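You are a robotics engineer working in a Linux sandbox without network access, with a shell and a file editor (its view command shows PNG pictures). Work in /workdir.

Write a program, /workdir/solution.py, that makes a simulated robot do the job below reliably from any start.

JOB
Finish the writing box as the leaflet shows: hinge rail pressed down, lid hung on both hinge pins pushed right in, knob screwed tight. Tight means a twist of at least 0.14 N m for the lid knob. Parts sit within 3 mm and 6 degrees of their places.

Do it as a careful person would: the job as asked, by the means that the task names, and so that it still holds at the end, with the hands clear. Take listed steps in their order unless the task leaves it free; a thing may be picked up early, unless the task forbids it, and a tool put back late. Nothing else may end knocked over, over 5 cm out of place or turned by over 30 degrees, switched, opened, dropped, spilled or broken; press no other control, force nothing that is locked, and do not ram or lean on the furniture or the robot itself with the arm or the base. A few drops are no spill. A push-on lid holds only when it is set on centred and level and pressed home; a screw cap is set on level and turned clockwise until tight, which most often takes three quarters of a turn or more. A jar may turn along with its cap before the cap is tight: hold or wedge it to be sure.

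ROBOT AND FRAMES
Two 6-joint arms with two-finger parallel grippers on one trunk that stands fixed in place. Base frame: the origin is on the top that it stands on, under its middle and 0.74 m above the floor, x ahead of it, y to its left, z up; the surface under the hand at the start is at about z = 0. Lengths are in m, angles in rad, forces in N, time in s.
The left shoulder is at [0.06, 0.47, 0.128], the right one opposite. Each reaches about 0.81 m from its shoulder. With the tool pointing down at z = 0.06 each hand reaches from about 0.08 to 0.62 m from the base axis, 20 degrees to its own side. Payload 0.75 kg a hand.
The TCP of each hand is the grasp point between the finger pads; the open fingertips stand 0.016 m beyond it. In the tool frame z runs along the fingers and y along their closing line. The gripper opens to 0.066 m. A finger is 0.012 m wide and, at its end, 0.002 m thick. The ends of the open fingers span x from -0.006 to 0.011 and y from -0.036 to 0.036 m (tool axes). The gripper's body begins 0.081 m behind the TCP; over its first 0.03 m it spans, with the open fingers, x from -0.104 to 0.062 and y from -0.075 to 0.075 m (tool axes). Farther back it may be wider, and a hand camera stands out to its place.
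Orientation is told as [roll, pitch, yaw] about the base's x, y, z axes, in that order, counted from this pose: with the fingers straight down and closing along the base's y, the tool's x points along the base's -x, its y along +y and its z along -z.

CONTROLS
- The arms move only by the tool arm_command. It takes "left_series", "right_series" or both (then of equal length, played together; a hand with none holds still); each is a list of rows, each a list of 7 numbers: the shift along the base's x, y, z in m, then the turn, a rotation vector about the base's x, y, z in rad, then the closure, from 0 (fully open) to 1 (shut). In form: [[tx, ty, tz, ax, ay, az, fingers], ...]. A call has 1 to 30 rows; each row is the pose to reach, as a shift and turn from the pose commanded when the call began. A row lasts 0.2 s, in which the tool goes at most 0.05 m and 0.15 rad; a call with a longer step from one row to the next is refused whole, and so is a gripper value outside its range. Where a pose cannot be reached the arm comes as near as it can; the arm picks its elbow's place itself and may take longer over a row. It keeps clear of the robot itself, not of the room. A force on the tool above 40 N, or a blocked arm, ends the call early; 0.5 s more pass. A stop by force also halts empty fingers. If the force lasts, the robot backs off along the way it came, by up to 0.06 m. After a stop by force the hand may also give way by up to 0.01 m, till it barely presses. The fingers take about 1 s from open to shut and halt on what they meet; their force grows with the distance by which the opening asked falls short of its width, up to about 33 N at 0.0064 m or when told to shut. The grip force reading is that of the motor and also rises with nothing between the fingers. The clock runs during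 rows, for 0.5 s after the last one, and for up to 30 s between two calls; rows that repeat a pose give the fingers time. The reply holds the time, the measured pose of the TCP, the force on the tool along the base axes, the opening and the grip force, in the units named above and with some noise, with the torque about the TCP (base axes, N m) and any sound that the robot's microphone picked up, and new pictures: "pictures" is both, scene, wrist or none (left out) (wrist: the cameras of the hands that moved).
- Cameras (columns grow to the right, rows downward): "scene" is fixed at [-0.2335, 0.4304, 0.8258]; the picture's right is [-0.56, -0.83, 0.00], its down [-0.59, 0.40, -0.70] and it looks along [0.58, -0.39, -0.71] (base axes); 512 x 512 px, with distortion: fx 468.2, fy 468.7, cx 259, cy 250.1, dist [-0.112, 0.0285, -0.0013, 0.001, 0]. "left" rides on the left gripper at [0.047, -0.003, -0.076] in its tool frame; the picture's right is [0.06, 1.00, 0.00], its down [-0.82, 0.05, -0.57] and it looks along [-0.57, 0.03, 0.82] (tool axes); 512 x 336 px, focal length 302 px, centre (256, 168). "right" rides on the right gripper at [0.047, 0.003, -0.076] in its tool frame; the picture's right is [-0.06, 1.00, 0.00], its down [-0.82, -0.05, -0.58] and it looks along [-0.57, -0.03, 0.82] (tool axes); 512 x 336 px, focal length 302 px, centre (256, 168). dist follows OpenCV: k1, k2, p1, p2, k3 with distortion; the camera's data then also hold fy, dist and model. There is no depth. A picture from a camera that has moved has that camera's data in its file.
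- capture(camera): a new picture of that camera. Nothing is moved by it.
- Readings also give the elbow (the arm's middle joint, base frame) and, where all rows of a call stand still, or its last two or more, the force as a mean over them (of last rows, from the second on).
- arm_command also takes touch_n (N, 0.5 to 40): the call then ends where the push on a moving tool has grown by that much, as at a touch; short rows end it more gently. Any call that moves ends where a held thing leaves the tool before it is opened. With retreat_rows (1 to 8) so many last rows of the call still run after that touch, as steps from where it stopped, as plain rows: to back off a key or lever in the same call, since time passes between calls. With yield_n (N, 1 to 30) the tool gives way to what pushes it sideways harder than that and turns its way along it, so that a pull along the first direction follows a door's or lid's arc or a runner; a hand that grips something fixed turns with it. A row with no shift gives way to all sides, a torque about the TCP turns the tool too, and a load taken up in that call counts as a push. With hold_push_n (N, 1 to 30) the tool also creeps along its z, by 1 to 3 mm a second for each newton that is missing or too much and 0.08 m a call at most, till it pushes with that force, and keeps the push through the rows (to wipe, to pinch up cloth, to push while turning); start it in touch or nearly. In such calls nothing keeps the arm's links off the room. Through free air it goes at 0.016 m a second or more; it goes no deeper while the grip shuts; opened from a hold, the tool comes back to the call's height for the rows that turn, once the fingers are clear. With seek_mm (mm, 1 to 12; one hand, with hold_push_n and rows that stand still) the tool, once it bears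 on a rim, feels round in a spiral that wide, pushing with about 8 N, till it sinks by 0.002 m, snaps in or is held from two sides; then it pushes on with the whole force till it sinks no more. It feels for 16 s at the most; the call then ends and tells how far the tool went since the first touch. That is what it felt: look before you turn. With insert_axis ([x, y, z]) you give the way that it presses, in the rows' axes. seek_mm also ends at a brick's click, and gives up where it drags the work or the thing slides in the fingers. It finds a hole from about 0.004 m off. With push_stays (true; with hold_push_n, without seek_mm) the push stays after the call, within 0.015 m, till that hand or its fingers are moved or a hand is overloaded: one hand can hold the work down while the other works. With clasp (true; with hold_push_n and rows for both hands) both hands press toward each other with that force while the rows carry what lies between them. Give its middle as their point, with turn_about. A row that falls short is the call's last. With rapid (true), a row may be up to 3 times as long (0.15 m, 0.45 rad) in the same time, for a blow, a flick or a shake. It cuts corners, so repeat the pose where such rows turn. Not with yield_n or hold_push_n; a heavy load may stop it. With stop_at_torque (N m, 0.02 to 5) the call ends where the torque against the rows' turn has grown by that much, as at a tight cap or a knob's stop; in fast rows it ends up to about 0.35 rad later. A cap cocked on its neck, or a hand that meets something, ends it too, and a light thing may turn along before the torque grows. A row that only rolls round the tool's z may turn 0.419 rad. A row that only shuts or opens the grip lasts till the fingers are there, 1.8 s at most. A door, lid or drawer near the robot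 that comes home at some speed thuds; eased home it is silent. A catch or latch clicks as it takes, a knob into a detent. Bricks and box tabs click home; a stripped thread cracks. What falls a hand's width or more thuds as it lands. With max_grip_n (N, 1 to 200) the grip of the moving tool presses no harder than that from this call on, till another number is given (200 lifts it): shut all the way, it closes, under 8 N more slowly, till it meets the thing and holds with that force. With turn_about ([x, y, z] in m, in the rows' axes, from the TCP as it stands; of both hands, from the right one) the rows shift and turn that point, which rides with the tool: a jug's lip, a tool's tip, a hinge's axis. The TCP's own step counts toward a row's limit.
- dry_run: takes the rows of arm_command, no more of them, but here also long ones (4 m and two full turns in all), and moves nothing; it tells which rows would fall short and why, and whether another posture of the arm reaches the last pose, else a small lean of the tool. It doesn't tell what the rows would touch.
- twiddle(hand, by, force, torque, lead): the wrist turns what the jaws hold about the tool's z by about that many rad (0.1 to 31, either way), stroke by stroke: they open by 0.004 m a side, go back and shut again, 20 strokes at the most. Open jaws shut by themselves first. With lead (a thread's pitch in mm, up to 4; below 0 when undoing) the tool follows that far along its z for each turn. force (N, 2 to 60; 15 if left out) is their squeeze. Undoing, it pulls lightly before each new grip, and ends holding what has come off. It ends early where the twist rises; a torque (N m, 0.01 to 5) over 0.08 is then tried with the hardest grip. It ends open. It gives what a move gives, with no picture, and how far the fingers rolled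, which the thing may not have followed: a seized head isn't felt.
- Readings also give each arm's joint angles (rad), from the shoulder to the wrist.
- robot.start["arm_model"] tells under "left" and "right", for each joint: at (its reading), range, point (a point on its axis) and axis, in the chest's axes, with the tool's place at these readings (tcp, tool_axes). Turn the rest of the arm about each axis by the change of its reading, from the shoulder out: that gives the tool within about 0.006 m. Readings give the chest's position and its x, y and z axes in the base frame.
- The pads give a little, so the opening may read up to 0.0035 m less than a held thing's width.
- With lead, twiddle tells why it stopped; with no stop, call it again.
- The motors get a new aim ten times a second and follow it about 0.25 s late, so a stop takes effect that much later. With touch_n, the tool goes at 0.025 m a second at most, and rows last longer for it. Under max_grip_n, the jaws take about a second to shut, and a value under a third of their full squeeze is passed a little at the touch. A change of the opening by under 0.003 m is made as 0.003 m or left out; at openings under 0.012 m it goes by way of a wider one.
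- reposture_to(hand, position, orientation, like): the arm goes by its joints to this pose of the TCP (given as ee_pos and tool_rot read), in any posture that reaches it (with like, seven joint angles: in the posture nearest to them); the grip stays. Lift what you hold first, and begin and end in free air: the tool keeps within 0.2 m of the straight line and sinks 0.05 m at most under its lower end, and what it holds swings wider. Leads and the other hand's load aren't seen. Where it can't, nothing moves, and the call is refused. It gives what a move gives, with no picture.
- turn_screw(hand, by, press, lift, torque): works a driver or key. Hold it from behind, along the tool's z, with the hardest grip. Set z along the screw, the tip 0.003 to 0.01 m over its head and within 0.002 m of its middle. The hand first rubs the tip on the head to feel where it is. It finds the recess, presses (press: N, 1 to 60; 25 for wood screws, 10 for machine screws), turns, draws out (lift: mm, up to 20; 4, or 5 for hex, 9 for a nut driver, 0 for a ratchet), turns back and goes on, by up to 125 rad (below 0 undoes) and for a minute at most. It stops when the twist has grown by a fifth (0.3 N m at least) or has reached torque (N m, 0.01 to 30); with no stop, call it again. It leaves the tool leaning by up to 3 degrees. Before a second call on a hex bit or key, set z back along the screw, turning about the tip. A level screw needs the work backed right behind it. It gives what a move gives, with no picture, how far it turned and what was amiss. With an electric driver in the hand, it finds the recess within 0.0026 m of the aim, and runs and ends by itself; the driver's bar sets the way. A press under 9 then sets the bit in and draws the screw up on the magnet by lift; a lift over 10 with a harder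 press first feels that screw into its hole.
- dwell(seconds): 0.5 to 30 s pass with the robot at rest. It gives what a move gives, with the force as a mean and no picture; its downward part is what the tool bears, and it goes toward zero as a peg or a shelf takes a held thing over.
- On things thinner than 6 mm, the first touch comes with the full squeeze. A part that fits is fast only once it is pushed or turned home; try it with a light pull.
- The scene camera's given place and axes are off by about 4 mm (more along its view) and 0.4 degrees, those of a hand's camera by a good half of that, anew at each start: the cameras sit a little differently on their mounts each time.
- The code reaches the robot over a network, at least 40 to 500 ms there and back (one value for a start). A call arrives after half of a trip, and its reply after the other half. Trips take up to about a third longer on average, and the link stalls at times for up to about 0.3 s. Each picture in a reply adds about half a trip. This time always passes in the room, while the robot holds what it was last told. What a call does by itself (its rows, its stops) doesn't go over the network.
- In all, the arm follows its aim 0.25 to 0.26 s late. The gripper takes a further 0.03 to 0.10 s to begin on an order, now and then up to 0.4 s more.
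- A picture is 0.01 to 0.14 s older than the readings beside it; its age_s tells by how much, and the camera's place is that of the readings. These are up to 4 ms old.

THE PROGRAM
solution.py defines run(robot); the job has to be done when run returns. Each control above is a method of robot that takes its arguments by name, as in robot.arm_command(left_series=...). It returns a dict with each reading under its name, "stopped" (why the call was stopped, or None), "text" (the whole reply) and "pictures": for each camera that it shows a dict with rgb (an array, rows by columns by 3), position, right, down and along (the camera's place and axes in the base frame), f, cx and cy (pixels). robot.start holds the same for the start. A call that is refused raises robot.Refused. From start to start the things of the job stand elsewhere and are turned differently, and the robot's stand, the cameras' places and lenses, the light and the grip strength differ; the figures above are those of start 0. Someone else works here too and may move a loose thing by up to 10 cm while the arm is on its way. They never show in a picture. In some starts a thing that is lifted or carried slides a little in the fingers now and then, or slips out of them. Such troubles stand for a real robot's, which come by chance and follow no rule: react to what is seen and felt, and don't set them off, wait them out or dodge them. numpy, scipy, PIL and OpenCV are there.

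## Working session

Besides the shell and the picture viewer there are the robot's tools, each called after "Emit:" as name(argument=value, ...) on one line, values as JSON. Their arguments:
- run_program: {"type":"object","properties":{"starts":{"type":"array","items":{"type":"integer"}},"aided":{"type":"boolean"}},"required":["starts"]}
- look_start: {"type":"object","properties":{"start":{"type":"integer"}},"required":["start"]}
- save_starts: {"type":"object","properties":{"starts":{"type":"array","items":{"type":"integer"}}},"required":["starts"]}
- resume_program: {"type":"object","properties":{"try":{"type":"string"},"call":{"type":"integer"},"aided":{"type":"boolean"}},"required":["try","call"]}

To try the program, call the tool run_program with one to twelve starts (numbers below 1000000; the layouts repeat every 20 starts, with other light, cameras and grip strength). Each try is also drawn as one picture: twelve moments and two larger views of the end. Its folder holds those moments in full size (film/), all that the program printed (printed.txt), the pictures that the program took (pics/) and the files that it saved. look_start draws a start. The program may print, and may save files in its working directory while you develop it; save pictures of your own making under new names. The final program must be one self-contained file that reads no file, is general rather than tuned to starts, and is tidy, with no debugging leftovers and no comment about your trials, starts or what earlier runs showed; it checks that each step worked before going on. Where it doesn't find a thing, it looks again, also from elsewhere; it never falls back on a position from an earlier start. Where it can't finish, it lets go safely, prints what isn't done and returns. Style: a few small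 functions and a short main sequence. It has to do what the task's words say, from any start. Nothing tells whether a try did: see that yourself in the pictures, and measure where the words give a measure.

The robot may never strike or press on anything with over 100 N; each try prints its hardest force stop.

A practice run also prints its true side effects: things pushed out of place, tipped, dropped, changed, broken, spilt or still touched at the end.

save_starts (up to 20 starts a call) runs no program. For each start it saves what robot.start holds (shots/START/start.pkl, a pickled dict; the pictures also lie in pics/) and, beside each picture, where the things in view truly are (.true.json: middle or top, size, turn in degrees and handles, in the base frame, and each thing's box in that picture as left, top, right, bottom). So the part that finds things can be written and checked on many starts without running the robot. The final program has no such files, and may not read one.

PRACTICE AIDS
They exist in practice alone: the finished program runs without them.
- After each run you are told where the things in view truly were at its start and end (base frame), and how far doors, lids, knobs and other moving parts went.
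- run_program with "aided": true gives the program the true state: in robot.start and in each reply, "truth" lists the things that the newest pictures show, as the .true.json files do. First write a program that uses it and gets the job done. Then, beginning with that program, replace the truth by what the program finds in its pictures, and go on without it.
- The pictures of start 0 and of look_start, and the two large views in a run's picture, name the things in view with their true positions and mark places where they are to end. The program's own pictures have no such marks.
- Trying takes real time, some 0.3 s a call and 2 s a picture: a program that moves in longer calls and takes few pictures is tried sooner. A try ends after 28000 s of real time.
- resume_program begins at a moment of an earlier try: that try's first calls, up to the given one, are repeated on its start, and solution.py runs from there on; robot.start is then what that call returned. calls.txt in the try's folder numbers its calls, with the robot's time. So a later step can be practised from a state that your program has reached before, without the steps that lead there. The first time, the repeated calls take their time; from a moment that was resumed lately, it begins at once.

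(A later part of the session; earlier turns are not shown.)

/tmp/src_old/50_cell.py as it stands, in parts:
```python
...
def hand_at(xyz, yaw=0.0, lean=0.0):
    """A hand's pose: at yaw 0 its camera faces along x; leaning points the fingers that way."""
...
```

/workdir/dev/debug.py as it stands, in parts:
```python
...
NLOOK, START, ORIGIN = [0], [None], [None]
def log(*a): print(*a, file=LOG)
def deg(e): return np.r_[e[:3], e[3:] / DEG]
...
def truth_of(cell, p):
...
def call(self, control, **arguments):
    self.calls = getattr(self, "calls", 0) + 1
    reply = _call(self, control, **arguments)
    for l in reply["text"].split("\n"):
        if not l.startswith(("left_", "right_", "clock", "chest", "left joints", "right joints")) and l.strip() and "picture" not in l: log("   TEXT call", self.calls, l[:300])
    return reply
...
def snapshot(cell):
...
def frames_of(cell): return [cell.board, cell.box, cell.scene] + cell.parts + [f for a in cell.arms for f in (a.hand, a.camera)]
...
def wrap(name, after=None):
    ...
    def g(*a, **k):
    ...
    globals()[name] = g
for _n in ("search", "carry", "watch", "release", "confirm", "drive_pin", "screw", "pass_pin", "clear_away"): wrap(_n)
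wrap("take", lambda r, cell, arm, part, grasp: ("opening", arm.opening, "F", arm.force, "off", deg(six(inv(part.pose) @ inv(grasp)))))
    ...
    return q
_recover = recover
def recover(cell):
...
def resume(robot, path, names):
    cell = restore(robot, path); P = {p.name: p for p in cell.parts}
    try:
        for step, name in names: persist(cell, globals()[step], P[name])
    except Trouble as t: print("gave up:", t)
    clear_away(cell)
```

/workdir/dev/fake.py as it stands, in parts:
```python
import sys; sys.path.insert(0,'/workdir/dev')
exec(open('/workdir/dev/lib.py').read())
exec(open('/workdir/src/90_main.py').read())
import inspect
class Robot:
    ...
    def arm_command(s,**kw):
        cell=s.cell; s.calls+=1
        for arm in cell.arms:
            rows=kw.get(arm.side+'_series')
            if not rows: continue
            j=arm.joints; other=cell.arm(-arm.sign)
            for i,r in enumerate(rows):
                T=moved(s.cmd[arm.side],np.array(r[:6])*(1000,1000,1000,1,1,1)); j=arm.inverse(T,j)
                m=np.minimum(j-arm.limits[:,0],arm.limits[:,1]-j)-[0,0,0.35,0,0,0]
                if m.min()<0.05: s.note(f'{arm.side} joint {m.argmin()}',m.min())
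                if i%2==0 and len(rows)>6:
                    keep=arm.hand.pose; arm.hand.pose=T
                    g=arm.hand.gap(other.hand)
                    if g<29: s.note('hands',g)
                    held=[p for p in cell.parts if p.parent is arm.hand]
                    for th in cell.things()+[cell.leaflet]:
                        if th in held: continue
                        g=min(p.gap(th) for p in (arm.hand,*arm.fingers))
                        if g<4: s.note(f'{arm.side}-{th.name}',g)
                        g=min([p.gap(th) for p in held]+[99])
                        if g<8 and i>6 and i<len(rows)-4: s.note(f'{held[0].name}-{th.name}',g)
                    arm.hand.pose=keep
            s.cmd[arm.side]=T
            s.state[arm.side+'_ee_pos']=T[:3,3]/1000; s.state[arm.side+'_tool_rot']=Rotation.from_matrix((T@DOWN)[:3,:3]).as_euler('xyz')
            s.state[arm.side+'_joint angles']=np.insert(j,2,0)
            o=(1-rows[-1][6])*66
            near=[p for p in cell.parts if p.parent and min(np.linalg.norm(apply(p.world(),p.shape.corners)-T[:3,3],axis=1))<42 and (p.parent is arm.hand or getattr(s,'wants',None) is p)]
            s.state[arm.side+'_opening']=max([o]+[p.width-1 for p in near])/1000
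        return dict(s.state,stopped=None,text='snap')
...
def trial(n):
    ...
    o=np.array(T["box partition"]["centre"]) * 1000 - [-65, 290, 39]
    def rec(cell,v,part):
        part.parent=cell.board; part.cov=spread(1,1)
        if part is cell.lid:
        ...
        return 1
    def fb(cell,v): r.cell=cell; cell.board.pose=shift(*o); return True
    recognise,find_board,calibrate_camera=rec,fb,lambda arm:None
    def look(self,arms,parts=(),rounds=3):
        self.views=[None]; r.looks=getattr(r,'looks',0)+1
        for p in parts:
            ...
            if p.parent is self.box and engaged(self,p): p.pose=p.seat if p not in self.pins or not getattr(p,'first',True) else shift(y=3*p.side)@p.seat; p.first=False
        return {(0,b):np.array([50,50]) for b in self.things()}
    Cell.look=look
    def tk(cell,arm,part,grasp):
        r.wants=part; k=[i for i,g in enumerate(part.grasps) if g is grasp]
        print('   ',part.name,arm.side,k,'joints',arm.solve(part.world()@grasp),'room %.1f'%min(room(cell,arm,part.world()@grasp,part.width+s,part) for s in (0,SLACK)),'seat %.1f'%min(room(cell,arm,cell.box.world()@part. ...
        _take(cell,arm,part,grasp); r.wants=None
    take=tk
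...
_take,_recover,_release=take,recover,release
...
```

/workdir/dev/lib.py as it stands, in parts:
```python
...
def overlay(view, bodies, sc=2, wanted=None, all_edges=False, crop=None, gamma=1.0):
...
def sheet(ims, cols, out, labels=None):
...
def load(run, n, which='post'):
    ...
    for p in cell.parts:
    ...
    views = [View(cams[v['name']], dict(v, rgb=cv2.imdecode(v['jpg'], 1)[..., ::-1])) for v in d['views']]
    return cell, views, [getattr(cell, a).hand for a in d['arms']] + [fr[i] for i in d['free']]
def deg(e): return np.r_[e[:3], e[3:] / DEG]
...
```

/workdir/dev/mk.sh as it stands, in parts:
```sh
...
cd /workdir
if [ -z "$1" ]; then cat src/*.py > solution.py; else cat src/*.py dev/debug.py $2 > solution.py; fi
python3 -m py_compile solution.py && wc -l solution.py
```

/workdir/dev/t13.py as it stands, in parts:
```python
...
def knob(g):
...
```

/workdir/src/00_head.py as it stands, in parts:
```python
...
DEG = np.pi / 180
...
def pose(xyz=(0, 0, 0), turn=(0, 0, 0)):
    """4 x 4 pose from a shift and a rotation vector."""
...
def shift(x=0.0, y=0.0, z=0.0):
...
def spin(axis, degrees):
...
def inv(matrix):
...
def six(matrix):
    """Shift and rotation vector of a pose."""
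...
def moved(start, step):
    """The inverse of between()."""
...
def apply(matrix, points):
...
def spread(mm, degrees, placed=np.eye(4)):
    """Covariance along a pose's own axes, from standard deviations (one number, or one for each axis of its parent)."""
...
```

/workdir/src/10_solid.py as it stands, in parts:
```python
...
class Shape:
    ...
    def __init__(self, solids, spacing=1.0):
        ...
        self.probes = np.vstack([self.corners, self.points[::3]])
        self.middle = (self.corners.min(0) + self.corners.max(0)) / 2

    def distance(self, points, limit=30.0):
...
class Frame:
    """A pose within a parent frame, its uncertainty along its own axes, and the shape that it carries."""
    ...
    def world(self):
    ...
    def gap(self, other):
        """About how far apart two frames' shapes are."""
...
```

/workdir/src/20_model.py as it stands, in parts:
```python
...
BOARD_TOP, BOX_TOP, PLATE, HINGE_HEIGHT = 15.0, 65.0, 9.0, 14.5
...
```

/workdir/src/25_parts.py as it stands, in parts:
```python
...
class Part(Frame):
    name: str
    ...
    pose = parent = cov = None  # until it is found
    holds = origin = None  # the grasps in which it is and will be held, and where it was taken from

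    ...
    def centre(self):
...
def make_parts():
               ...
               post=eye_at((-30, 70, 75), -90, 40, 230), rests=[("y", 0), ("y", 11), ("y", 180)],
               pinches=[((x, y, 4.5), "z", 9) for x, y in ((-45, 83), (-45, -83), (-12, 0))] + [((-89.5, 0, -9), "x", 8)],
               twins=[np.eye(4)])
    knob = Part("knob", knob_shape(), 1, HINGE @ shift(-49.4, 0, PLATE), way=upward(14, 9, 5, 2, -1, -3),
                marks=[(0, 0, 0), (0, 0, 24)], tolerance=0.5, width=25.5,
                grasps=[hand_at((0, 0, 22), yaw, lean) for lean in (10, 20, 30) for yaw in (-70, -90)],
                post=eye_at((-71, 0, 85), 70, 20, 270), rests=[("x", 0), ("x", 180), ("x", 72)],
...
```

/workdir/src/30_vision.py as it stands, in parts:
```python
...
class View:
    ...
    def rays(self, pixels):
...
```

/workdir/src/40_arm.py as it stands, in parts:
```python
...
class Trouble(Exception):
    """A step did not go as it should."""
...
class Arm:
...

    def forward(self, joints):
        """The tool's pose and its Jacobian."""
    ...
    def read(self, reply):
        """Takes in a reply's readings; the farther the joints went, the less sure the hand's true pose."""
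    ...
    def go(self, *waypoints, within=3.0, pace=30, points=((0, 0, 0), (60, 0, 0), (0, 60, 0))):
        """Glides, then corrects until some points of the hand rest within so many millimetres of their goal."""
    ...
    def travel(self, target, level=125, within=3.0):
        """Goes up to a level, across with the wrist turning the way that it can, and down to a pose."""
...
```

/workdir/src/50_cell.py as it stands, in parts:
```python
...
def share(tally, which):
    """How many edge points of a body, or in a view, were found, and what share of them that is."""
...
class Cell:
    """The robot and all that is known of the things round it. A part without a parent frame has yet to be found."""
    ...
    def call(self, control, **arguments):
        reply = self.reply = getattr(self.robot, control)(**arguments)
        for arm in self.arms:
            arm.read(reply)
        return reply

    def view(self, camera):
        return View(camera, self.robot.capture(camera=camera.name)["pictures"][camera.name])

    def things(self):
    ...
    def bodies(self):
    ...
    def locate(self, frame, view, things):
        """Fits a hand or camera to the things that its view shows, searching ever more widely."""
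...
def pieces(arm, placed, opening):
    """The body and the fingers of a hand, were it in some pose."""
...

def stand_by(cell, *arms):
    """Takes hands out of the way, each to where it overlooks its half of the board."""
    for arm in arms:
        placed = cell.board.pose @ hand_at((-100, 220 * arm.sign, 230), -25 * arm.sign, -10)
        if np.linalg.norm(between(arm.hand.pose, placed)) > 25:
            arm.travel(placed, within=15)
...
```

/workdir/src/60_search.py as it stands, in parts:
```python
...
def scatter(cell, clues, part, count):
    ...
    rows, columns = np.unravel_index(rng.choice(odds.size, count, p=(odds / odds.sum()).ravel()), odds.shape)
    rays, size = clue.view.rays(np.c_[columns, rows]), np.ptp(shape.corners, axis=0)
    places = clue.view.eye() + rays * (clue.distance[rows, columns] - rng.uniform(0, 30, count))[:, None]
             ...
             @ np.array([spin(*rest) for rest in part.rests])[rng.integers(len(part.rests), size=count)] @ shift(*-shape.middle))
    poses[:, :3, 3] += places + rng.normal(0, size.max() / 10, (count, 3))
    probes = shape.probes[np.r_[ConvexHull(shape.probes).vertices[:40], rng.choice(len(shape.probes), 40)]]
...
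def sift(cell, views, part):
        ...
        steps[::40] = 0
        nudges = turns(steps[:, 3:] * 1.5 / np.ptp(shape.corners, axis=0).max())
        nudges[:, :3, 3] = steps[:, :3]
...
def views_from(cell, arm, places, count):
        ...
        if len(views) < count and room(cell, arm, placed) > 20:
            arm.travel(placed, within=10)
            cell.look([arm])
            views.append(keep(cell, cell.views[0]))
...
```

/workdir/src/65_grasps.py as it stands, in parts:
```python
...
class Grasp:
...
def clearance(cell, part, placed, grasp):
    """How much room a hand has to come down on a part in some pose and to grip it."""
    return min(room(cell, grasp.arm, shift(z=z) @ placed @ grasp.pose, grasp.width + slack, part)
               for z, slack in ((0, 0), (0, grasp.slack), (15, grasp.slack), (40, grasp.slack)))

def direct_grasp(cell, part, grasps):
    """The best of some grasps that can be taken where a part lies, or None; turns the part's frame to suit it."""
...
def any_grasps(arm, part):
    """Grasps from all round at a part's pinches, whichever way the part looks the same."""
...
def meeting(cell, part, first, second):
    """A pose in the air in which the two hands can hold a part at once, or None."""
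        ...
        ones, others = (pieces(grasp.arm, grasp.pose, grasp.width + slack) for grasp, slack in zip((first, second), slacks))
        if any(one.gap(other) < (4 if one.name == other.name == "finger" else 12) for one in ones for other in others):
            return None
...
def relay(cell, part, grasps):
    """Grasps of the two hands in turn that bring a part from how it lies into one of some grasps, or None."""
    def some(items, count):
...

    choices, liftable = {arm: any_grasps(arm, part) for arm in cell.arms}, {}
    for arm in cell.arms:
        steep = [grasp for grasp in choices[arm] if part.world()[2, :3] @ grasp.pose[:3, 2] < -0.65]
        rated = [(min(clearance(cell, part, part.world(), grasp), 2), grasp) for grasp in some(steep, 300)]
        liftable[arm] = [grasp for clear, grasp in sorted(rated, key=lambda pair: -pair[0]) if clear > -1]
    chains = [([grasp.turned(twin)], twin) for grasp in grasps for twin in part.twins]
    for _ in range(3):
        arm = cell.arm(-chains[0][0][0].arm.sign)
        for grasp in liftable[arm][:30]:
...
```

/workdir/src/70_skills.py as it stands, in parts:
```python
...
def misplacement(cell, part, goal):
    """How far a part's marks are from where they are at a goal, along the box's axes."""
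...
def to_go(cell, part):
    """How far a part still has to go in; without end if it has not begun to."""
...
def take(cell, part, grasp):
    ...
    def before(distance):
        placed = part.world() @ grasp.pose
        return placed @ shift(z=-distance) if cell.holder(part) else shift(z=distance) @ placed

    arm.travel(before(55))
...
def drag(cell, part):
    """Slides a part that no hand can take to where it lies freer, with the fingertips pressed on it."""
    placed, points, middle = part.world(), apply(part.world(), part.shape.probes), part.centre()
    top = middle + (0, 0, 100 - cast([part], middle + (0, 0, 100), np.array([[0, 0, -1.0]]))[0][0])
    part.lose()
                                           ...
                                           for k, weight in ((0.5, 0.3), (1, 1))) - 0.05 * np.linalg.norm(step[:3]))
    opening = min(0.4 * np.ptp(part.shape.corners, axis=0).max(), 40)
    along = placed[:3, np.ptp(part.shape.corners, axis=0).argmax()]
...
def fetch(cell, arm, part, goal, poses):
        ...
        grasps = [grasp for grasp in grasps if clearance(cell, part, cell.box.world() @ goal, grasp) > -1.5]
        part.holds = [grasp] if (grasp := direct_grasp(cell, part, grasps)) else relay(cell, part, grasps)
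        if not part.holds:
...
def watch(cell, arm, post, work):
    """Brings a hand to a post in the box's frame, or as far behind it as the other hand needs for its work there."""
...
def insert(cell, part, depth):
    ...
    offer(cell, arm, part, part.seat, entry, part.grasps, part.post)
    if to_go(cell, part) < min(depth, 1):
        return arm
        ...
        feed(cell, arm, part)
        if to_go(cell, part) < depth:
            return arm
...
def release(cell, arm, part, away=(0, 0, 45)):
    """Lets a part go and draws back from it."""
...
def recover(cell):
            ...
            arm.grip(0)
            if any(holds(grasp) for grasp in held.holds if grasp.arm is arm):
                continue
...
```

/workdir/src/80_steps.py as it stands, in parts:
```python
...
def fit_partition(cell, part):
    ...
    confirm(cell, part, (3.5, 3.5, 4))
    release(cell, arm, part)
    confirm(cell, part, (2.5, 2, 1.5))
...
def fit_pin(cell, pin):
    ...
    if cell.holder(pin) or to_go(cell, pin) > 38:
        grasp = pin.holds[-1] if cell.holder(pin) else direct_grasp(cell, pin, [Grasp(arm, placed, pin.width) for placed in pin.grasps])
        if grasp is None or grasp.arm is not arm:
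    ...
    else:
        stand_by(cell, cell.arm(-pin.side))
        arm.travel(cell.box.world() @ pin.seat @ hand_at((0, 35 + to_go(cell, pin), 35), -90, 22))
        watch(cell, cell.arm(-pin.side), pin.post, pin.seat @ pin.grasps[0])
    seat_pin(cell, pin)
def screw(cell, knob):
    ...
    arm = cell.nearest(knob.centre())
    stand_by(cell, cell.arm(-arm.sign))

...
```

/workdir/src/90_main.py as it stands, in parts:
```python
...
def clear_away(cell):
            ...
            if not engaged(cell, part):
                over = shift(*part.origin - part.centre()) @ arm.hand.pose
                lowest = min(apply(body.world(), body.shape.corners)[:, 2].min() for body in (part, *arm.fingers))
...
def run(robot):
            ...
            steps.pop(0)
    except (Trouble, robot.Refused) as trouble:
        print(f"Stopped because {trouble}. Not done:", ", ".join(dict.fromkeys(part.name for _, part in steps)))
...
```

```bash
cd /workdir; python3 - <<'EOF'
import re
def sub(path, old, new, count=1):
    s = open(path).read()
    assert old in s, (path, old)
    open(path, "w").write(s.replace(old, new, count))
p = "src/70_skills.py"
s = open(p).read().replace("part.holds", "part.plan").replace("held.holds", "held.plan"); open(p, "w").write(s)
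sub("src/80_steps.py", "pin.holds", "pin.plan")
sub("src/25_parts.py", "holds = origin", "plan = origin")
sub(p, "< min(depth, 1):", "< depth:")
sub(p, '''    placed, points, middle = part.world(), apply(part.world(), part.shape.probes), part.centre()
''', '''    placed = part.world()
    points, middle = apply(placed, part.shape.probes), apply(placed, part.shape.solids[0].centre)
''')
p = "src/90_main.py"
s = open(p).read()
a, b = s.index("                over = shift("), s.index("            release(cell, arm, part)")
s = s[:a] + '''                back = part.origin - part.centre()
                lowest = min(apply(body.world(), body.shape.corners)[:, 2].min() for body in (part, *arm.fingers))
                target = shift(*back[:2], max(back[2], BOARD_TOP - lowest) + 1) @ arm.hand.pose
                arm.travel(shift(z=40) @ target)
                arm.go(target, pace=10)
''' + s[b:]
s = s.replace("except (Trouble, robot.Refused) as", "except Trouble as")
open(p, "w").write(s)
sub("src/50_cell.py", '''        reply = self.reply = getattr(self.robot, control)(**arguments)
        for arm in self.arms:
            arm.read(reply)
        return reply
''', '''        try:
            self.reply = getattr(self.robot, control)(**arguments)
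        except self.robot.Refused as refusal:
            raise Trouble(f"a move was refused: {refusal}")
        for arm in self.arms:
            arm.read(self.reply)
        return self.reply
''')
p = "dev/debug.py"
s = open(p).read()
a, b = s.index('for _n in ("search"'), s.index("_recover = recover")
s = s[:a] + '''for _n in ("search", "carry", "watch", "release", "confirm", "drive_pin", "screw", "pass_pin", "clear_away", "hand_over", "drag", "close_views"): wrap(_n)
wrap("take", lambda r, cell, part, g: (g.arm.side, "opening", g.arm.opening, "F", g.arm.force, "off", deg(six(inv(part.pose) @ inv(g.pose)))))
wrap("align", lambda r, cell, arm, part, goal, *a: (misplacement(cell, part, goal).ravel(),))
wrap("feed", lambda r, cell, arm, part: (round(to_go(cell, part), 1), misplacement(cell, part, part.seat).ravel(), "F", arm.force))
wrap("press", lambda r, arm, f: (r, arm.force))
wrap("direct_grasp", lambda r, cell, part, grasps: ([i for i, g in enumerate(grasps) if g is r], len(grasps)))
wrap("relay", lambda r, cell, part, grasps: [(g.arm.side, g.width, g.pose[:3, 3].round(), g.pose[:3, 2].round(2)) for g in r or []])
_sight = sight
def sight(cell, arms, part, doubt):
    n = NFIT[0]
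    try: _sight(cell, arms, part, doubt)
    finally:
        if NFIT[0] - n > 11: log("      REFIT", part.name, "at", deg(six(inv(cell.box.world()) @ part.world())), truth_of(cell, part), LASTFITS[-12:])
NFIT, LASTFITS = [0], []
_fit = fit
def fit(views, bodies, free, wanted=None, *a, **k):
    t = _fit(views, bodies, free, wanted, *a, **k); NFIT[0] += 1; LASTFITS.append(round(float(share(t, free[-1])[1]), 2)); return t
_recognise = recognise
def recognise(cell, views, part):
    t0 = time.time(); prior = snapshot(cell); q = _recognise(cell, views, part); n = NLOOK[0] = NLOOK[0] + 1
    log("  recognise", n, part.name, [v.frame.name for v in views], "t %.0f q %.2f" % (time.time() - t0, q), deg(six(part.pose)), truth_of(cell, part))
    pickle.dump(dict(prior=prior, post=snapshot(cell), arms=[], free=[frames_of(cell).index(part)],
                     views=[dict(v.saved, world=v.frame.world(), hands=[h.pose for h in v.hands]) for v in views]), open(f"L{n:03d}.pkl", "wb"))
    return q
''' + s[b:]
s = s.replace('''        if not l.startswith(("left_"''', '''        if not l.startswith(("left_"''')
open(p, "w").write(s)
sub("dev/lib.py", "    return cell, views, [", '''    shapes = [f for a in cell.arms for f in (a.hand, *a.fingers)]
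    for v, saved in zip(views, d['views']):
        if 'world' in saved: v.frame = Frame(saved['name'], None, saved['world']); v.hands = [Frame(f.name, None, h, f.shape) for f, h in zip(shapes, saved['hands'])]
    return cell, views, [''')
p = "dev/fake.py"
s = open(p).read()
s = s.replace("def rec(cell,v,part):", "def rec(cell,vs,part):").replace("def tk(cell,arm,part,grasp):\n        r.wants=part; k=[i for i,g in enumerate(part.grasps) if g is grasp]", "def tk(cell,part,G):\n        arm,grasp=G.arm,G.pose; r.wants=part; k=[i for i,g in enumerate(part.grasps) if g is grasp]").replace("_take(cell,arm,part,grasp)", "_take(cell,part,G)")
s = s.replace("    recognise,find_board,calibrate_camera=rec,fb,lambda arm:None", "    recognise,find_board,calibrate_camera=rec,fb,lambda arm:None\n    global keep; keep=lambda c,v:v")
s = s.replace("return {(0,b):np.array([50,50]) for b in self.things()}", "return {(None,b):np.array([50,50]) for b in self.things()}")
open(p, "w").write(s)
EOF
dev/mk.sh; time python3 dev/fake.py 0 9 17
```

```text
1667 solution.py
start 0 [320. -40.   0.]
   calls 197 looks 61 t 12
      ('left-board', 'carry<fit_partition') 3.9
      ('hands', 'watch<fit_lid') 18.77
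      ('hands', 'align<fit_lid') 22.04
      ('left-board', 'carry<fit_pin') 3.58
      ('hands', 'release<fit_pin') 16.51
      ('hands', 'drive_pin<fit_pin') 18.12
      ('hands', 'stand_by<fit_pin') 19.74
      ('hands', 'take<fit_pin') -15.29
      ('right joint 2', 'take<fit_pin') 0.02
      ('hands', 'carry<fit_pin') 4.65
      ('hands', 'stand_by<fit_knob') 19.86
      ('hands', 'watch<fit_knob') 15.57
      ('hands', 'stand_by<fit_rest') 27.5
start 9 [370.  60.   0.]
   calls 210 looks 66 t 14
      ('left-board', 'carry<fit_partition') 3.9
      ('hands', 'watch<fit_lid') 21.26
      ('left-board', 'carry<fit_pin') 3.58
      ('hands', 'release<fit_pin') 16.51
      ('hands', 'drive_pin<fit_pin') 18.12
      ('hands', 'stand_by<fit_pin') 20.83
      ('right-hinge rail', 'carry<fit_pin') 0.21
      ('right-lid', 'carry<fit_pin') 0.21
      ('hands', 'watch<fit_knob') 15.38
      ('hands', 'stand_by<fit_knob') 18.49
      ('hands', 'stand_by<fit_rest') 24.04
start 17 [270.  10.   0.]
   calls 210 looks 66 t 17
      ('left-board', 'carry<fit_partition') 3.9
      ('hands', 'watch<fit_lid') 20.37
      ('left-board', 'carry<fit_pin') 3.58
      ('hands', 'release<fit_pin') 16.51
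      ('hands', 'drive_pin<fit_pin') 18.12
      ('hands', 'stand_by<fit_pin') 20.83
      ('right-hinge rail', 'carry<fit_pin') 0.21
      ('right-lid', 'carry<fit_pin') 0.21
      ('hands', 'watch<fit_knob') 14.77
      ('hands', 'stand_by<fit_knob') 19.26
      ('hands', 'stand_by<fit_rest') 24.42
real	0m42.822s
user	0m42.907s
sys	0m0.016s
```

```bash
cd /workdir; python3 dev/fake.py -v 0 | head -14; grep -c pass_pin runs/027_start0/log.txt; grep "pass_pin\|=====" runs/027_start0/log.txt
```

```text
start 0 [320. -40.   0.]
    partition left [0] joints [ 0.91 -0.07  2.28  0.    0.93  0.91] room 3.9 seat 8.4
    hinge rail right [0] joints [ 0.27  0.21  2.02  0.56  0.87 -1.66] room 12.9 seat 0.7
    lid right [1] joints [ 0.64 -0.12  2.3   0.    0.96  2.8 ] room 11.2 seat 10.7
    left pin left [0] joints [ 0.59  0.19  2.05  0.59  0.72 -1.39] room 3.6 seat 1.9
    right pin right [3] joints [ 1.    0.97  0.71  0.15  0.92 -0.68] room 4.7 seat 3.4
    knob left [0] joints [ 0.87  0.06  2.2   0.02  0.71 -0.11] room 3.7 seat 5.5
    pen rest left [0] joints [ 0.37  0.25  1.94  0.43  0.87 -1.47] room 9.1 seat 1.8
   calls 197 looks 61 t 12
      ('left-board', 'carry<fit_partition') 3.9
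      ('hands', 'watch<fit_lid') 18.77
      ('hands', 'align<fit_lid') 22.04
      ('right-lid', 'release<fit_lid') -0.3
      ('left-board', 'carry<fit_pin') 3.58
0
========= fit_partition partition clock 50.9
========= fit_rail hinge rail clock 145.4
========= fit_lid lid clock 213.1
========= fit_pin left pin clock 344.8
```

```bash
cd /workdir; python3 - <<'EOF'
import re, glob
def sub(path, old, new, count=1):
    s = open(path).read()
    assert old in s, (path, old)
    open(path, "w").write(s.replace(old, new, count))
for p in glob.glob("src/*.py"):
    s = open(p).read(); open(p, "w").write(s.replace("cell.arm(-arm.sign)", "arm.other"))
sub("src/40_arm.py", "    def forward(self, joints):", '''    @property
    def other(self):
        return self.cell.arm(-self.sign)

    def forward(self, joints):''')
sub("src/50_cell.py", '''def stand_by(cell, *arms):
    """Takes hands out of the way, each to where it overlooks its half of the board."""
    for arm in arms:
        placed = cell.board.pose @ hand_at((-100, 220 * arm.sign, 230), -25 * arm.sign, -10)
''', '''def stand_by(cell, *arms, clear_of=()):
    """Takes hands to where each overlooks its half of the board, out of the way of the other hand and of some poses."""
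    for arm in arms:
        y = max((inv(cell.board.pose) @ placed)[1, 3] * arm.sign for placed in (arm.other.hand.pose, *clear_of))
        placed = cell.board.pose @ hand_at((-100, (220 + max(y - 20, 0) * 1.2) * arm.sign, 230), -25 * arm.sign, -10)
''')
p = "src/70_skills.py"
sub(p, "        stand_by(cell, cell.arm(-part.plan[0].arm.sign))\n", "        stand_by(cell, part.plan[0].arm.other, clear_of=[part.world() @ part.plan[0].pose])\n")
sub(p, "        stand_by(cell, arm.other)\n        arm.travel(shift(z=30) @ start)", "        stand_by(cell, arm.other, clear_of=[start])\n        arm.travel(shift(z=30) @ start)")
sub("src/60_search.py", "            arm.travel(placed, within=10)\n", "            stand_by(cell, arm.other, clear_of=[placed])\n            arm.travel(placed, within=10)\n")
sub("src/65_grasps.py", "cell.arm(-chains[0][0][0].arm.sign)", "chains[0][0][0].arm.other")
s = open("src/80_steps.py").read()
s = s.replace("stand_by(cell, cell.arm(-pin.side))", "stand_by(cell, arm.other)").replace("watch(cell, cell.arm(-pin.side), pin.post", "watch(cell, arm.other, pin.post")
open("src/80_steps.py", "w").write(s)
EOF
sed -i 's/if g<29: s.note/if g<14: s.note/' dev/fake.py
time python3 dev/fake.py 0 2 3 6 7 12 10
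```

```text
start 0 [320. -40.   0.]
   calls 197 looks 61 t 12
      ('left-board', 'carry<fit_partition') 3.9
      ('left-board', 'carry<fit_pin') 3.58
      ('right joint 2', 'take<fit_pin') 0.02
start 2 [320. -40.   0.]
   calls 195 looks 61 t 12
      ('left-board', 'carry<fit_partition') 3.9
      ('left-board', 'carry<fit_pin') 3.58
      ('right joint 2', 'take<fit_pin') 0.02
start 3 [320. -40.   0.]
   calls 195 looks 61 t 12
      ('left-board', 'carry<fit_partition') 3.9
      ('left-board', 'carry<fit_pin') 3.58
      ('right joint 2', 'take<fit_pin') 0.02
start 6 [370. -40.   0.]
   calls 210 looks 66 t 16
      ('left-board', 'carry<fit_partition') 3.9
      ('left-board', 'carry<fit_pin') 1.37
      ('right-hinge rail', 'carry<fit_pin') 0.21
      ('right-lid', 'carry<fit_pin') 0.21
start 7 [370.  10.   0.]
   calls 210 looks 66 t 16
      ('left-board', 'carry<fit_partition') 3.9
      ('left-board', 'carry<fit_pin') 2.28
      ('right-hinge rail', 'carry<fit_pin') 0.21
      ('right-lid', 'carry<fit_pin') 0.21
start 12 [320. -40.   0.]
   calls 197 looks 61 t 12
      ('left-board', 'carry<fit_partition') 3.9
      ('left-board', 'carry<fit_pin') 3.58
      ('right joint 2', 'take<fit_pin') 0.01
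start 10 [370.  60.   0.]
   calls 210 looks 66 t 15
      ('left-board', 'carry<fit_partition') 3.9
      ('left-board', 'carry<fit_pin') 3.58
      ('right-hinge rail', 'carry<fit_pin') 0.21
      ('right-lid', 'carry<fit_pin') 0.21
real	1m35.707s
user	1m35.676s
sys	0m0.085s
```

```bash
cd /workdir; sed -i 's/(15, grasp.slack), (40, grasp.slack)))/(15, grasp.slack), (40, grasp.slack), (90, grasp.slack)))/' src/65_grasps.py
cat > dev/t33.py <<'EOF'
# refit stored looks with the present vision; compare with stored result and truth
exec(open('/workdir/dev/lib.py').read())
import re
rows={}
for run in sys.argv[1:]:
    txt=open(f'/workdir/runs/{run}/log.txt').read()
    for m in re.finditer(r'  look (\d+) .*\n(?:      (?:left|right) moved.*\n)+      (.*?) moved .*est-true \[(.*?)\]',txt):
        n=int(m[1]); e=np.array(m[3].split(),float)
        if np.linalg.norm(e)>3: continue
        cell,views,free=load('/workdir/runs/'+run,n); part=free[-1]
        old=apply(inv(cell.box.world())@part.world(),part.marks); true=apply(inv(cell.board.pose)@part.world(),part.shape.middle)-e
        cell,views,free=load('/workdir/runs/'+run,n,'prior'); part=free[-1]
        arms=[a for a in cell.arms if a.hand in free]
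        for a,v in zip(arms,views):
            if a.hand.cov[0,0]>4: cell.locate(a.hand,v,[t for t in cell.things() if t is not part])
        cell.box.cov=spread((0.6,0.6,0.02),(0.01,0.01,0.3))
        t=fit(views,cell.bodies(),free,cell.things())
        new=apply(inv(cell.box.world())@part.world(),part.marks)
        rows.setdefault(part.name.split()[-1],[]).append((share(t,part)[1],min(share(t,v)[1] for v in views),np.abs(new-old).max(),np.linalg.norm(e),np.linalg.norm(apply(inv(cell.board.pose)@part.world(),part.shape.middle)-true),run[-7:]+':'+str(n)))
for k,v in rows.items():
    a=np.array([r[:5] for r in v]); print(k,len(v),'share min/med %.2f %.2f'%(a[:,0].min(),np.median(a[:,0])),'view min %.2f'%a[:,1].min(),'diff med/max %.2f %.2f'%(np.median(a[:,2]),a[:,2].max()),v[a[:,2].argmax()][5],'err old %.2f new %.2f'%(a[:,3].mean(),a[:,4].mean()))
EOF
(python3 dev/t33.py 027_start19 027_start5 > /tmp/o1 &  python3 dev/t33.py 026_start6 027_start18 > /tmp/o2; wait); cat /tmp/o1 /tmp/o2
```

```text
partition 20 share min/med 0.69 0.79 view min 0.70 diff med/max 0.22 2.21 start19:20 err old 0.59 new 0.56
rail 13 share min/med 0.84 0.89 view min 0.81 diff med/max 0.11 0.48 start19:30 err old 0.68 new 0.69
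lid 19 share min/med 0.85 0.91 view min 0.85 diff med/max 0.07 6.38 start19:39 err old 0.99 new 1.28
pin 42 share min/med 0.75 0.97 view min 0.68 diff med/max 0.10 1.48 _start5:49 err old 0.85 new 0.88
knob 11 share min/med 0.83 0.99 view min 0.80 diff med/max 0.06 0.30 start19:67 err old 0.97 new 0.92
rest 9 share min/med 0.74 0.80 view min 0.76 diff med/max 0.12 0.17 start19:75 err old 0.71 new 0.69
partition 14 share min/med 0.71 0.82 view min 0.72 diff med/max 0.12 1.14 start18:18 err old 0.52 new 0.49
rail 15 share min/med 0.87 0.89 view min 0.85 diff med/max 0.09 0.43 start18:23 err old 0.79 new 0.77
lid 37 share min/med 0.77 0.92 view min 0.79 diff med/max 0.07 0.41 start18:46 err old 1.10 new 1.09
pin 31 share min/med 0.73 0.97 view min 0.75 diff med/max 0.08 1.00 _start6:45 err old 0.85 new 0.86
knob 9 share min/med 0.91 0.99 view min 0.77 diff med/max 0.12 0.23 _start6:67 err old 0.68 new 0.64
rest 28 share min/med 0.79 0.81 view min 0.79 diff med/max 0.06 0.63 _start6:73 err old 1.28 new 1.26
```

```bash
cd /workdir; grep -n "look 39 " -B6 -A8 runs/027_start19/log.txt | cut -c1-200; cat > /tmp/t.py <<'EOF'
exec(open('/workdir/dev/lib.py').read())
ims=[]
for which in ('post','prior'):
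    cell,views,free=load('/workdir/runs/027_start19',39,which); part=free[-1]
    if which=='prior':
        arms=[a for a in cell.arms if a.hand in free]
        for a,v in zip(arms,views):
            print(np.sqrt(np.diag(a.hand.cov)), np.sqrt(np.diag(part.cov)))
            if a.hand.cov[0,0]>4: cell.locate(a.hand,v,[t for t in cell.things() if t is not part])
        cell.box.cov=spread((0.6,0.6,0.02),(0.01,0.01,0.3))
        t=fit(views,cell.bodies(),free,cell.things()); print({k[1].name:v for k,v in t.items()})
    print(deg(six(inv(cell.box.world())@part.world())))
    ims+=[overlay(v,cell.bodies(),sc=1.5,wanted=cell.things(),gamma=0.8) for v in views]
sheet(ims,2,'/tmp/a.png')
EOF
python3 /tmp/t.py
```

```text
140-  look 37 call 174 t 0.9 box [0.23 0.6  0.2 ]
141-      right moved [ 3.68 -3.95 -4.52 -0.08 -0.08 -0.08] board:358/649 box:207/223 hinge rail:31/41
142-  recognise 38 lid right q 0.61 [ -63.37 -293.27   37.97   -5.38    0.21 -176.83] est-true [-0.2  0.2 -0.7] yaw 93.0 tilt 3
143-choose_grasp right lid
144-  choose_grasp -> [0]
145-take right lid
146:  look 39 call 177 t 0.8 box [0.23 0.6  0.2 ]
147-      right moved [-4.87  4.81 -2.88 -0.1  -0.48  0.03] board:122/123 lid:282/334
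148-      lid moved [-0.06 -0.05  0.18  0.3   0.29  0.12] at [ -64.55 -293.59   38.16   -4.91   -0.25 -176.92] est-true [-0.2  0.3 -0.3] yaw 93.0 tilt 3
149-  look 40 call 180 t 0.7 box [0.23 0.6  0.2 ]
150-      right moved [ 0.07 -0.2  -0.4  -0.01 -0.01 -0.01] board:78/78 lid:311/363
151-      lid moved [-0.13 -0.04  0.15 -0.02  0.    0.03] at [ -64.42 -293.55   38.3    -4.9    -0.22 -176.88] est-true [-0.   0.4 -0.1] yaw 93.0 tilt 3
152-  take -> opening 3.5 F [-1.79 -1.13 -0.35] off [ 0.61  0.4   0.66  0.17  0.1  -0.21]
153-carry right lid
154-watch left
[ -64.55 -293.59   38.16   -4.91   -0.25 -176.92]
[6.56 6.56 6.56 0.03 0.03 0.03] [3.   3.01 0.69 0.01 0.01 0.03]
{'board': array([111., 111.]), 'lid': array([219.63, 252.  ])}
[ -70.27 -294.54   36.85   -4.21   -0.18 -176.39]
```

View /tmp/a.png

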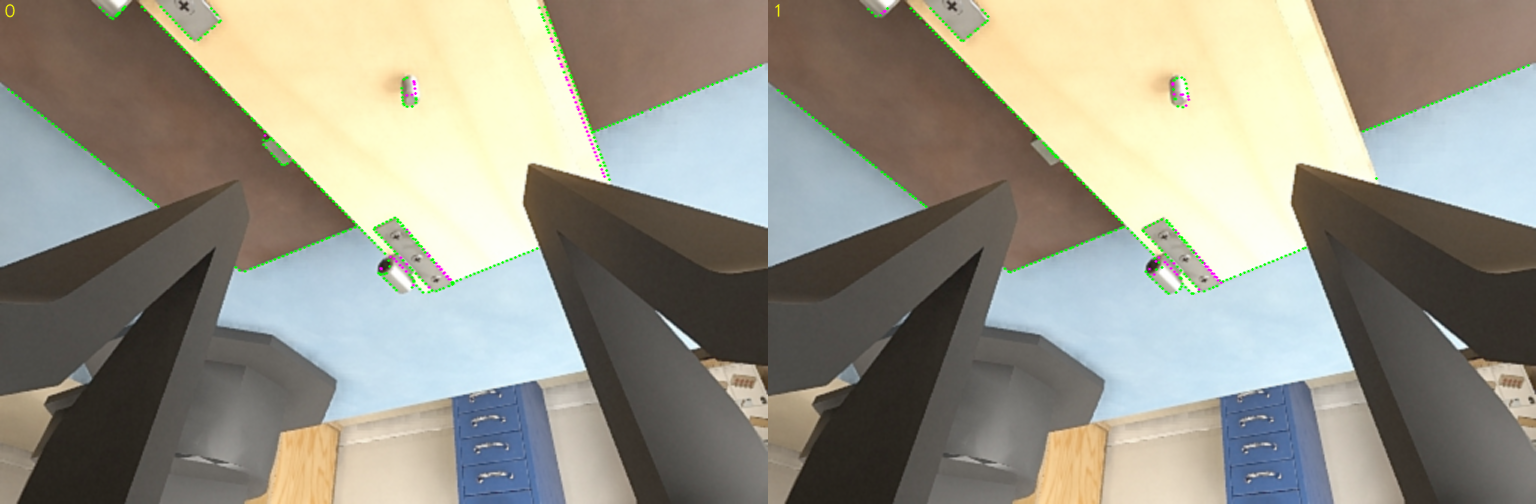

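```bash
cd /workdir; cat > dev/t34.py <<'EOF'
exec(open('/workdir/dev/lib.py').read())
def setup(name):
    cell=Cell(Fake); cell.board.pose=shift(320,10)
    cell.lid.parent,cell.lid.pose=cell.board,shift(-10,-200,32.3); cell.knob.parent,cell.knob.pose=cell.board,shift(-90,200,15)
    for p in cell.parts:
        if p.name==name: return cell,p
        p.parent,p.pose=cell.box,p.seat
def lay(cell,p,x,y,yaw,rest,z0=15):
    T=spin('z',yaw)@rest@shift(*-p.shape.middle); p.parent=cell.board; p.pose=shift(x,y,z0-apply(T,p.shape.corners)[:,2].min())@T
cases=[('partition',-20,170,20,spin('x',90),15),('partition',-47,26,55,spin('x',90),21),('partition',-47,0,90,spin('x',90),21),('partition',-45,30,0,spin('x',90),65),('partition',-25,130,100,spin('x',-90),15),
 ('knob',-30,180,20,spin('x',72),15),('knob',-30,180,20,spin('x',180),15),('knob',-30,180,140,spin('x',72),15),
 ('pen rest',40,140,20,spin('y',90),15),('pen rest',40,140,70,spin('y',180),15),('pen rest',60,100,70,spin('y',0),15),
 ('hinge rail',70,-100,10,spin('y',165),15),('hinge rail',70,-100,10,spin('y',90),15),('hinge rail',70,-100,170,spin('y',0),15),('lid',-50,-220,10,spin('y',180),15),('lid',-50,200,10,spin('y',0),15),('left pin',-30,-200,40,spin('x',3.3),15)]
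for k in (map(int,sys.argv[1:]) if len(sys.argv)>1 else range(len(cases))):
    name,x,y,yaw,rest,z0=cases[k]
    cell,p=setup(name); lay(cell,p,x,y,yaw,rest,z0); arm=cell.arm(p.side); t0=time.time()
    if name!='lid' and name!='partition' and name!='hinge rail': pass
    if name=='hinge rail': cell.lid.pose=shift(-60,-220,32.3)
    if name=='lid': cell.knob.parent=None
    gs=[Grasp(arm,g,p.width) for g in p.grasps]; gs=[g for g in gs if clearance(cell,p,cell.box.world()@p.seat,g)>-1.5]
    g=direct_grasp(cell,p,gs); ch=[g] if g else relay(cell,p,gs)
    print(k,name,(x,y,yaw),'t %.0f'%(time.time()-t0),'clear %.1f'%clearance(cell,p,p.world(),ch[0]) if ch else None,flush=True)
    for i,g in enumerate(ch or []):
        print('      ',g.arm.side,g.width,'tcp',g.pose[:3,3].round(),'z',g.pose[:3,2].round(2),'y',g.pose[:3,1].round(2), 'lean %.0f'%(np.arccos(-(p.world()@g.pose)[2,2])/DEG) if i==0 else 'angle %.0f'%(np.arccos(g.pose[:3,2]@ch[i-1].pose[:3,2])/DEG))
EOF
(python3 dev/t34.py 0 1 2 3 4 5 6 7 > /tmp/o1 2>&1 & python3 dev/t34.py 8 9 10 11 12 13 14 15 16 > /tmp/o2 2>&1; wait); cat /tmp/o1 /tmp/o2
```

```text
0 partition (-20, 170, 20) t 16 clear 0.7
       left 42 tcp [ -9. -13.  21.] z [-0.  1.  0.] y [-0. -0.  1.] lean 0
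       right 6 tcp [34.  0. 11.] z [-0.87  0.   -0.5 ] y [-0.  1.  0.] angle 90
       left 6 tcp [-25.  -0.  34.] z [ 0.26  0.   -0.97] y [0. 1. 0.] angle 75
1 partition (-47, 26, 55) t 19 clear 0.7
       right 42 tcp [  3. -13.  21.] z [-0.  1.  0.] y [-0. -0.  1.] lean 0
       left 6 tcp [-25.  -0.  34.] z [ 0.26  0.   -0.97] y [0. 1. 0.] angle 90
2 partition (-47, 0, 90) t 21 clear 0.5
       right 42 tcp [  9. -13.  21.] z [ 0.  1. -0.] y [ 0. -0. -1.] lean 0
       left 6 tcp [-25.   0.  34.] z [ 0.26  0.   -0.97] y [0. 1. 0.] angle 90
3 partition (-45, 30, 0) t 23 clear 10.8
       right 42 tcp [ 28. -13.  21.] z [-0.5   0.87 -0.  ] y [-0. -0. -1.] lean 30
       left 6 tcp [-25.   0.  34.] z [-0.26  0.   -0.97] y [0. 1. 0.] angle 83
4 partition (-25, 130, 100) t 19 clear 0.7
       left 42 tcp [ -9. -13.  21.] z [-0.  1.  0.] y [ 0. -0.  1.] lean 0
       right 6 tcp [32.  0. 22.] z [-0.71  0.    0.71] y [0. 1. 0.] angle 90
       left 6 tcp [-25.   0.  34.] z [-0.26  0.   -0.97] y [0. 1. 0.] angle 120
5 knob (-30, 180, 20) t 15 None
6 knob (-30, 180, 20) t 12 None
7 knob (-30, 180, 140) t 16 None
8 pen rest (40, 140, 20) t 8 clear 5.5
       left 15 tcp [13. -4.  7.] z [-0.87  0.5   0.  ] y [ 0. -0.  1.] lean 30
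       right 15 tcp [-11. -35.   7.] z [0.71 0.71 0.  ] y [ 0.  0. -1.] angle 105
       left 20 tcp [ 0. -0. 18.] z [ 0.   -0.17 -0.98] y [1. 0. 0.] angle 97
9 pen rest (40, 140, 70) t 7 clear 4.0
       left 20 tcp [-0. 22. -4.] z [0.   0.26 0.97] y [-1.  0.  0.] lean 15
       right 15 tcp [-11. -35.   7.] z [0.71 0.71 0.  ] y [ 0.  0. -1.] angle 79
       left 20 tcp [ 0. -0. 18.] z [ 0.   -0.17 -0.98] y [1. 0. 0.] angle 97
10 pen rest (60, 100, 70) t 0 clear 1.8
       left 20 tcp [-0.  2. 19.] z [ 0.   -0.34 -0.94] y [1. 0. 0.] lean 20
11 hinge rail (70, -100, 10) t 12 clear 2.8
       right 36 tcp [ 18. -44.  -7.] z [0.   0.26 0.97] y [-1.  0.  0.] lean 21
       left 9 tcp [34. 46.  4.] z [-0.26 -0.97  0.  ] y [-0. -0. -1.] angle 104
       right 36 tcp [18.  0. 18.] z [ 0.  0. -1.] y [-1.  0.  0.] angle 90
12 hinge rail (70, -100, 10) t 11 clear 6.7
       right 9 tcp [ -2. -29.   4.] z [ 0.87 -0.5   0.  ] y [-0. -0. -1.] lean 30
       left 9 tcp [38. 40.  4.] z [-0.87 -0.5   0.  ] y [-0. -0. -1.] angle 120
       right 36 tcp [18.  0. 18.] z [ 0.    0.21 -0.98] y [-1.  0.  0.] angle 96
13 hinge rail (70, -100, 170) t 0 clear 3.0
       right 36 tcp [18.  0. 18.] z [-0.    0.34 -0.94] y [1. 0. 0.] lean 20
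14 lid (-50, -220, 10) t 11 clear 3.2
       right 8 tcp [-90.   4. -22.] z [-0.   -0.5   0.87] y [-1.  0.  0.] lean 30
       left 9 tcp [-34. -90.   5.] z [-0.71  0.71 -0.  ] y [0. 0. 1.] angle 111
       right 4.5 tcp [-47.  -1.  26.] z [ 0.  0. -1.] y [0.34 0.94 0.  ] angle 90
15 lid (-50, 200, 10) t 18 None
16 left pin (-30, -200, 40) t 27 None
```

```bash
cd /workdir; cat > /tmp/t.py <<'EOF'
import sys; sys.argv=['x','999']
src=open('/workdir/dev/t34.py').read().split("for k in (map")[0]; exec(src)
from collections import Counter
for k in (16,6,5):
    name,x,y,yaw,rest,z0=cases[k]
    cell,p=setup(name); lay(cell,p,x,y,yaw,rest,z0); arm=cell.arm(p.side)
    gs=[Grasp(arm,g,p.width) for g in p.grasps]; gs=[g for g in gs if clearance(cell,p,cell.box.world()@p.seat,g)>-1.5]
    print(name,len(gs))
    rng=np.random.default_rng(0)
    for a in cell.arms:
        ch=any_grasps(a,p); steep=[g for g in ch if p.world()[2,:3]@g.pose[:3,2]<-0.65]
        c=np.array([clearance(cell,p,p.world(),steep[i]) for i in rng.permutation(len(steep))[:150]]); print(a.side,len(ch),len(steep),(c>-1).sum(),(c==-99).sum())
    ch=any_grasps(arm.other,p); res=[]
    for i in rng.permutation(len(ch))[:600]:
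        f,s=ch[i],gs[rng.integers(len(gs))]
        if abs(f.pose[:3,2]@s.pose[:3,2])>0.55: continue
        ff=99;bb=99
        for slacks in ((0,0),(0,s.slack),(f.slack,0)):
            A,B=(pieces(g.arm,g.pose,g.width+sl) for g,sl in zip((f,s),slacks))
            for u in A:
                for v in B:
                    if u.name==v.name=='finger': ff=min(ff,u.gap(v))
                    else: bb=min(bb,u.gap(v))
        res.append((ff,bb,meeting(cell,p,f,s) is not None,np.arccos(f.pose[:3,2]@s.pose[:3,2])/DEG,f.width))
    res=np.array(res); print(len(res),'met',res[:,2].sum()); print(res[np.argsort(-res[:,0])][:8].round(1))
EOF
python3 /tmp/t.py
```

```text
left pin 4
left 11520 1456 0 131
right 11520 1456 3 24
367 met 84.0
[[ 26.1  30.    1.  110.    4.6]
 [ 24.1  30.    1.  116.    4.6]
 [ 22.8  30.    1.  113.6   4.6]
 [ 22.7  30.    1.  107.6   4.6]
 [ 22.2 -12.1   0.   62.4   4.6]
 [ 22.2  30.    1.  110.6   4.6]
 [ 22.2  30.    1.  113.1   4.6]
 [ 22.1  30.    1.  120.4   4.6]]
knob 6
left 3696 1344 109 15
right 3696 1344 0 148
240 met 0.0
[[  3.6  30.    0.  114.7  25.5]
 [  3.3  30.    0.  114.7  16. ]
 [  3.   30.    0.  119.5  25.5]
 [  2.7  15.1   0.   89.1  16. ]
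 [  2.7  30.    0.  108.7  16. ]
 [  2.5  30.    0.  116.2  16. ]
 [  2.5  30.    0.  116.4  25.5]
 [  2.4  30.    0.  118.   16. ]]
knob 6
left 3696 458 51 37
right 3696 458 0 135
248 met 0.0
[[  3.9  30.    0.  118.   16. ]
 [  3.5  30.    0.  119.5  16. ]
 [  3.2  30.    0.  114.7  16. ]
 [  3.   30.    0.  119.7  16. ]
 [  2.9  30.    0.  122.9  16. ]
 [  2.8  30.    0.  119.5  25.5]
 [  2.7  30.    0.  122.9  16. ]
 [  2.6  25.6   0.  104.1  16. ]]
```

```bash
cd /workdir; python3 - <<'EOF'
def sub(path, old, new, count=1):
    s = open(path).read()
    assert old in s, (path, old)
    open(path, "w").write(s.replace(old, new, count))
p = "src/65_grasps.py"
sub(p, '''        steep = [grasp for grasp in choices[arm] if part.world()[2, :3] @ grasp.pose[:3, 2] < -0.65]
        rated = [(min(clearance(cell, part, part.world(), grasp), 2), grasp) for grasp in some(steep, 300)]
''', '''        steep = sorted((grasp for grasp in choices[arm] if up @ grasp.pose[:3, 2] < -0.65),
                       key=lambda grasp: abs(up @ grasp.pose[:3, 1]) + cell.rng.uniform(0, 0.3))
        rated = [(min(clearance(cell, part, part.world(), grasp), 2), grasp) for grasp in steep[:250]]
''')
sub(p, "for arm in cell.arms}, {}\n", "for arm in cell.arms}, {}\n    up = part.world()[2, :3]\n")
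sub(p, "(4 if one.name == other.name == \"finger\" else 12)", "(min(0.09 * part.shape.size, 4) if one.name == other.name == \"finger\" else 12)")
sub("src/10_solid.py", "        self.middle = (self.corners.min(0) + self.corners.max(0)) / 2\n", "        self.middle, self.size = (self.corners.min(0) + self.corners.max(0)) / 2, np.ptp(self.corners, axis=0).max()\n")
p = "src/60_search.py"
sub(p, "rays, size = clue.view.rays(np.c_[columns, rows]), np.ptp(shape.corners, axis=0)", "rays = clue.view.rays(np.c_[columns, rows])")
sub(p, "size.max() / 10", "shape.size / 10")
sub(p, "np.ptp(shape.corners, axis=0).max()", "shape.size")
sub(p, "np.ptp(part.shape.corners, axis=0).max()", "part.shape.size")
sub("src/70_skills.py", "np.ptp(part.shape.corners, axis=0).max()", "part.shape.size")
p = "src/25_parts.py"
sub(p, "for lean in (10, 20, 30) for yaw in (-70, -90)]", "for lean in (10, 20, 30, 40, 50) for yaw in (-70, -90)]")
sub(p, '''+ [((-89.5, 0, -9), "x", 8)]''', '''+ [((-89.5, 0, -9), "x", 8)]
               + [((-49.4, 0, 14), axis, 4.5) for axis in "xy"]''')
EOF
(python3 dev/t34.py 5 6 7 0 > /tmp/o1 2>&1 & python3 dev/t34.py 15 16 1 > /tmp/o2 2>&1; wait); cat /tmp/o1 /tmp/o2;  python3 dev/fake.py 0; dev/mk.sh d
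```

```text
5 knob (-30, 180, 20) t 13 clear 10.9
       left 25.5 tcp [ 8.  8. 23.] z [-0.68 -0.68 -0.26] y [ 0.71 -0.71  0.  ] lean 3
       right 16 tcp [-9.  2. -8.] z [ 0.48 -0.13  0.87] y [0.26 0.97 0.  ] angle 118
       left 25.5 tcp [ 0.  0. 22.] z [ 0.   -0.77 -0.64] y [1. 0. 0.] angle 117
6 knob (-30, 180, 20) t 16 None
7 knob (-30, 180, 140) t 16 clear 5.5
       left 25.5 tcp [ 4. -2. 26.] z [-0.61  0.35 -0.71] y [-0.5  -0.87  0.  ] lean 27
       right 16 tcp [ 5.  3. -5.] z [-0.75 -0.43  0.5 ] y [-0.5   0.87  0.  ] angle 93
       left 25.5 tcp [ 0.  0. 22.] z [ 0.12 -0.32 -0.94] y [0.94 0.34 0.  ] angle 115
0 partition (-20, 170, 20) t 14 clear 0.7
       left 42 tcp [-21. -13.  21.] z [-0.  1.  0.] y [-0. -0.  1.] lean 0
       right 6 tcp [52.  0. 35.] z [-0.87  0.   -0.5 ] y [0. 1. 0.] angle 90
       left 6 tcp [-25.  -0.  34.] z [ 0.26  0.   -0.97] y [0. 1. 0.] angle 75
15 lid (-50, 200, 10) t 16 clear 27.8
       left 4.5 tcp [-49.   0.  27.] z [-0.   -0.26 -0.97] y [ 1. -0. -0.] lean 15
       right 9 tcp [-56.  90.   4.] z [ 0.71 -0.71  0.  ] y [0. 0. 1.] angle 79
       left 9 tcp [-47. -92.   5.] z [ 0.5   0.87 -0.  ] y [0. 0. 1.] angle 105
       right 4.5 tcp [-50.   0.  26.] z [-0.21  0.   -0.98] y [-0. -1.  0.] angle 96
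16 left pin (-30, -200, 40) t 24 None
1 partition (-47, 26, 55) t 17 clear 0.7
       right 42 tcp [  3. -13.  21.] z [-0.  1.  0.] y [-0. -0.  1.] lean 0
       left 6 tcp [-25.  -0.  34.] z [ 0.26  0.   -0.97] y [0. 1. 0.] angle 90
start 0 [320. -40.   0.]
   calls 212 looks 66 t 18
      ('left-board', 'carry<fit_partition') 3.9
      ('left-board', 'carry<fit_pin') 1.37
      ('right-hinge rail', 'carry<fit_pin') 0.21
      ('right-lid', 'carry<fit_pin') 0.21
1806 solution.py
```

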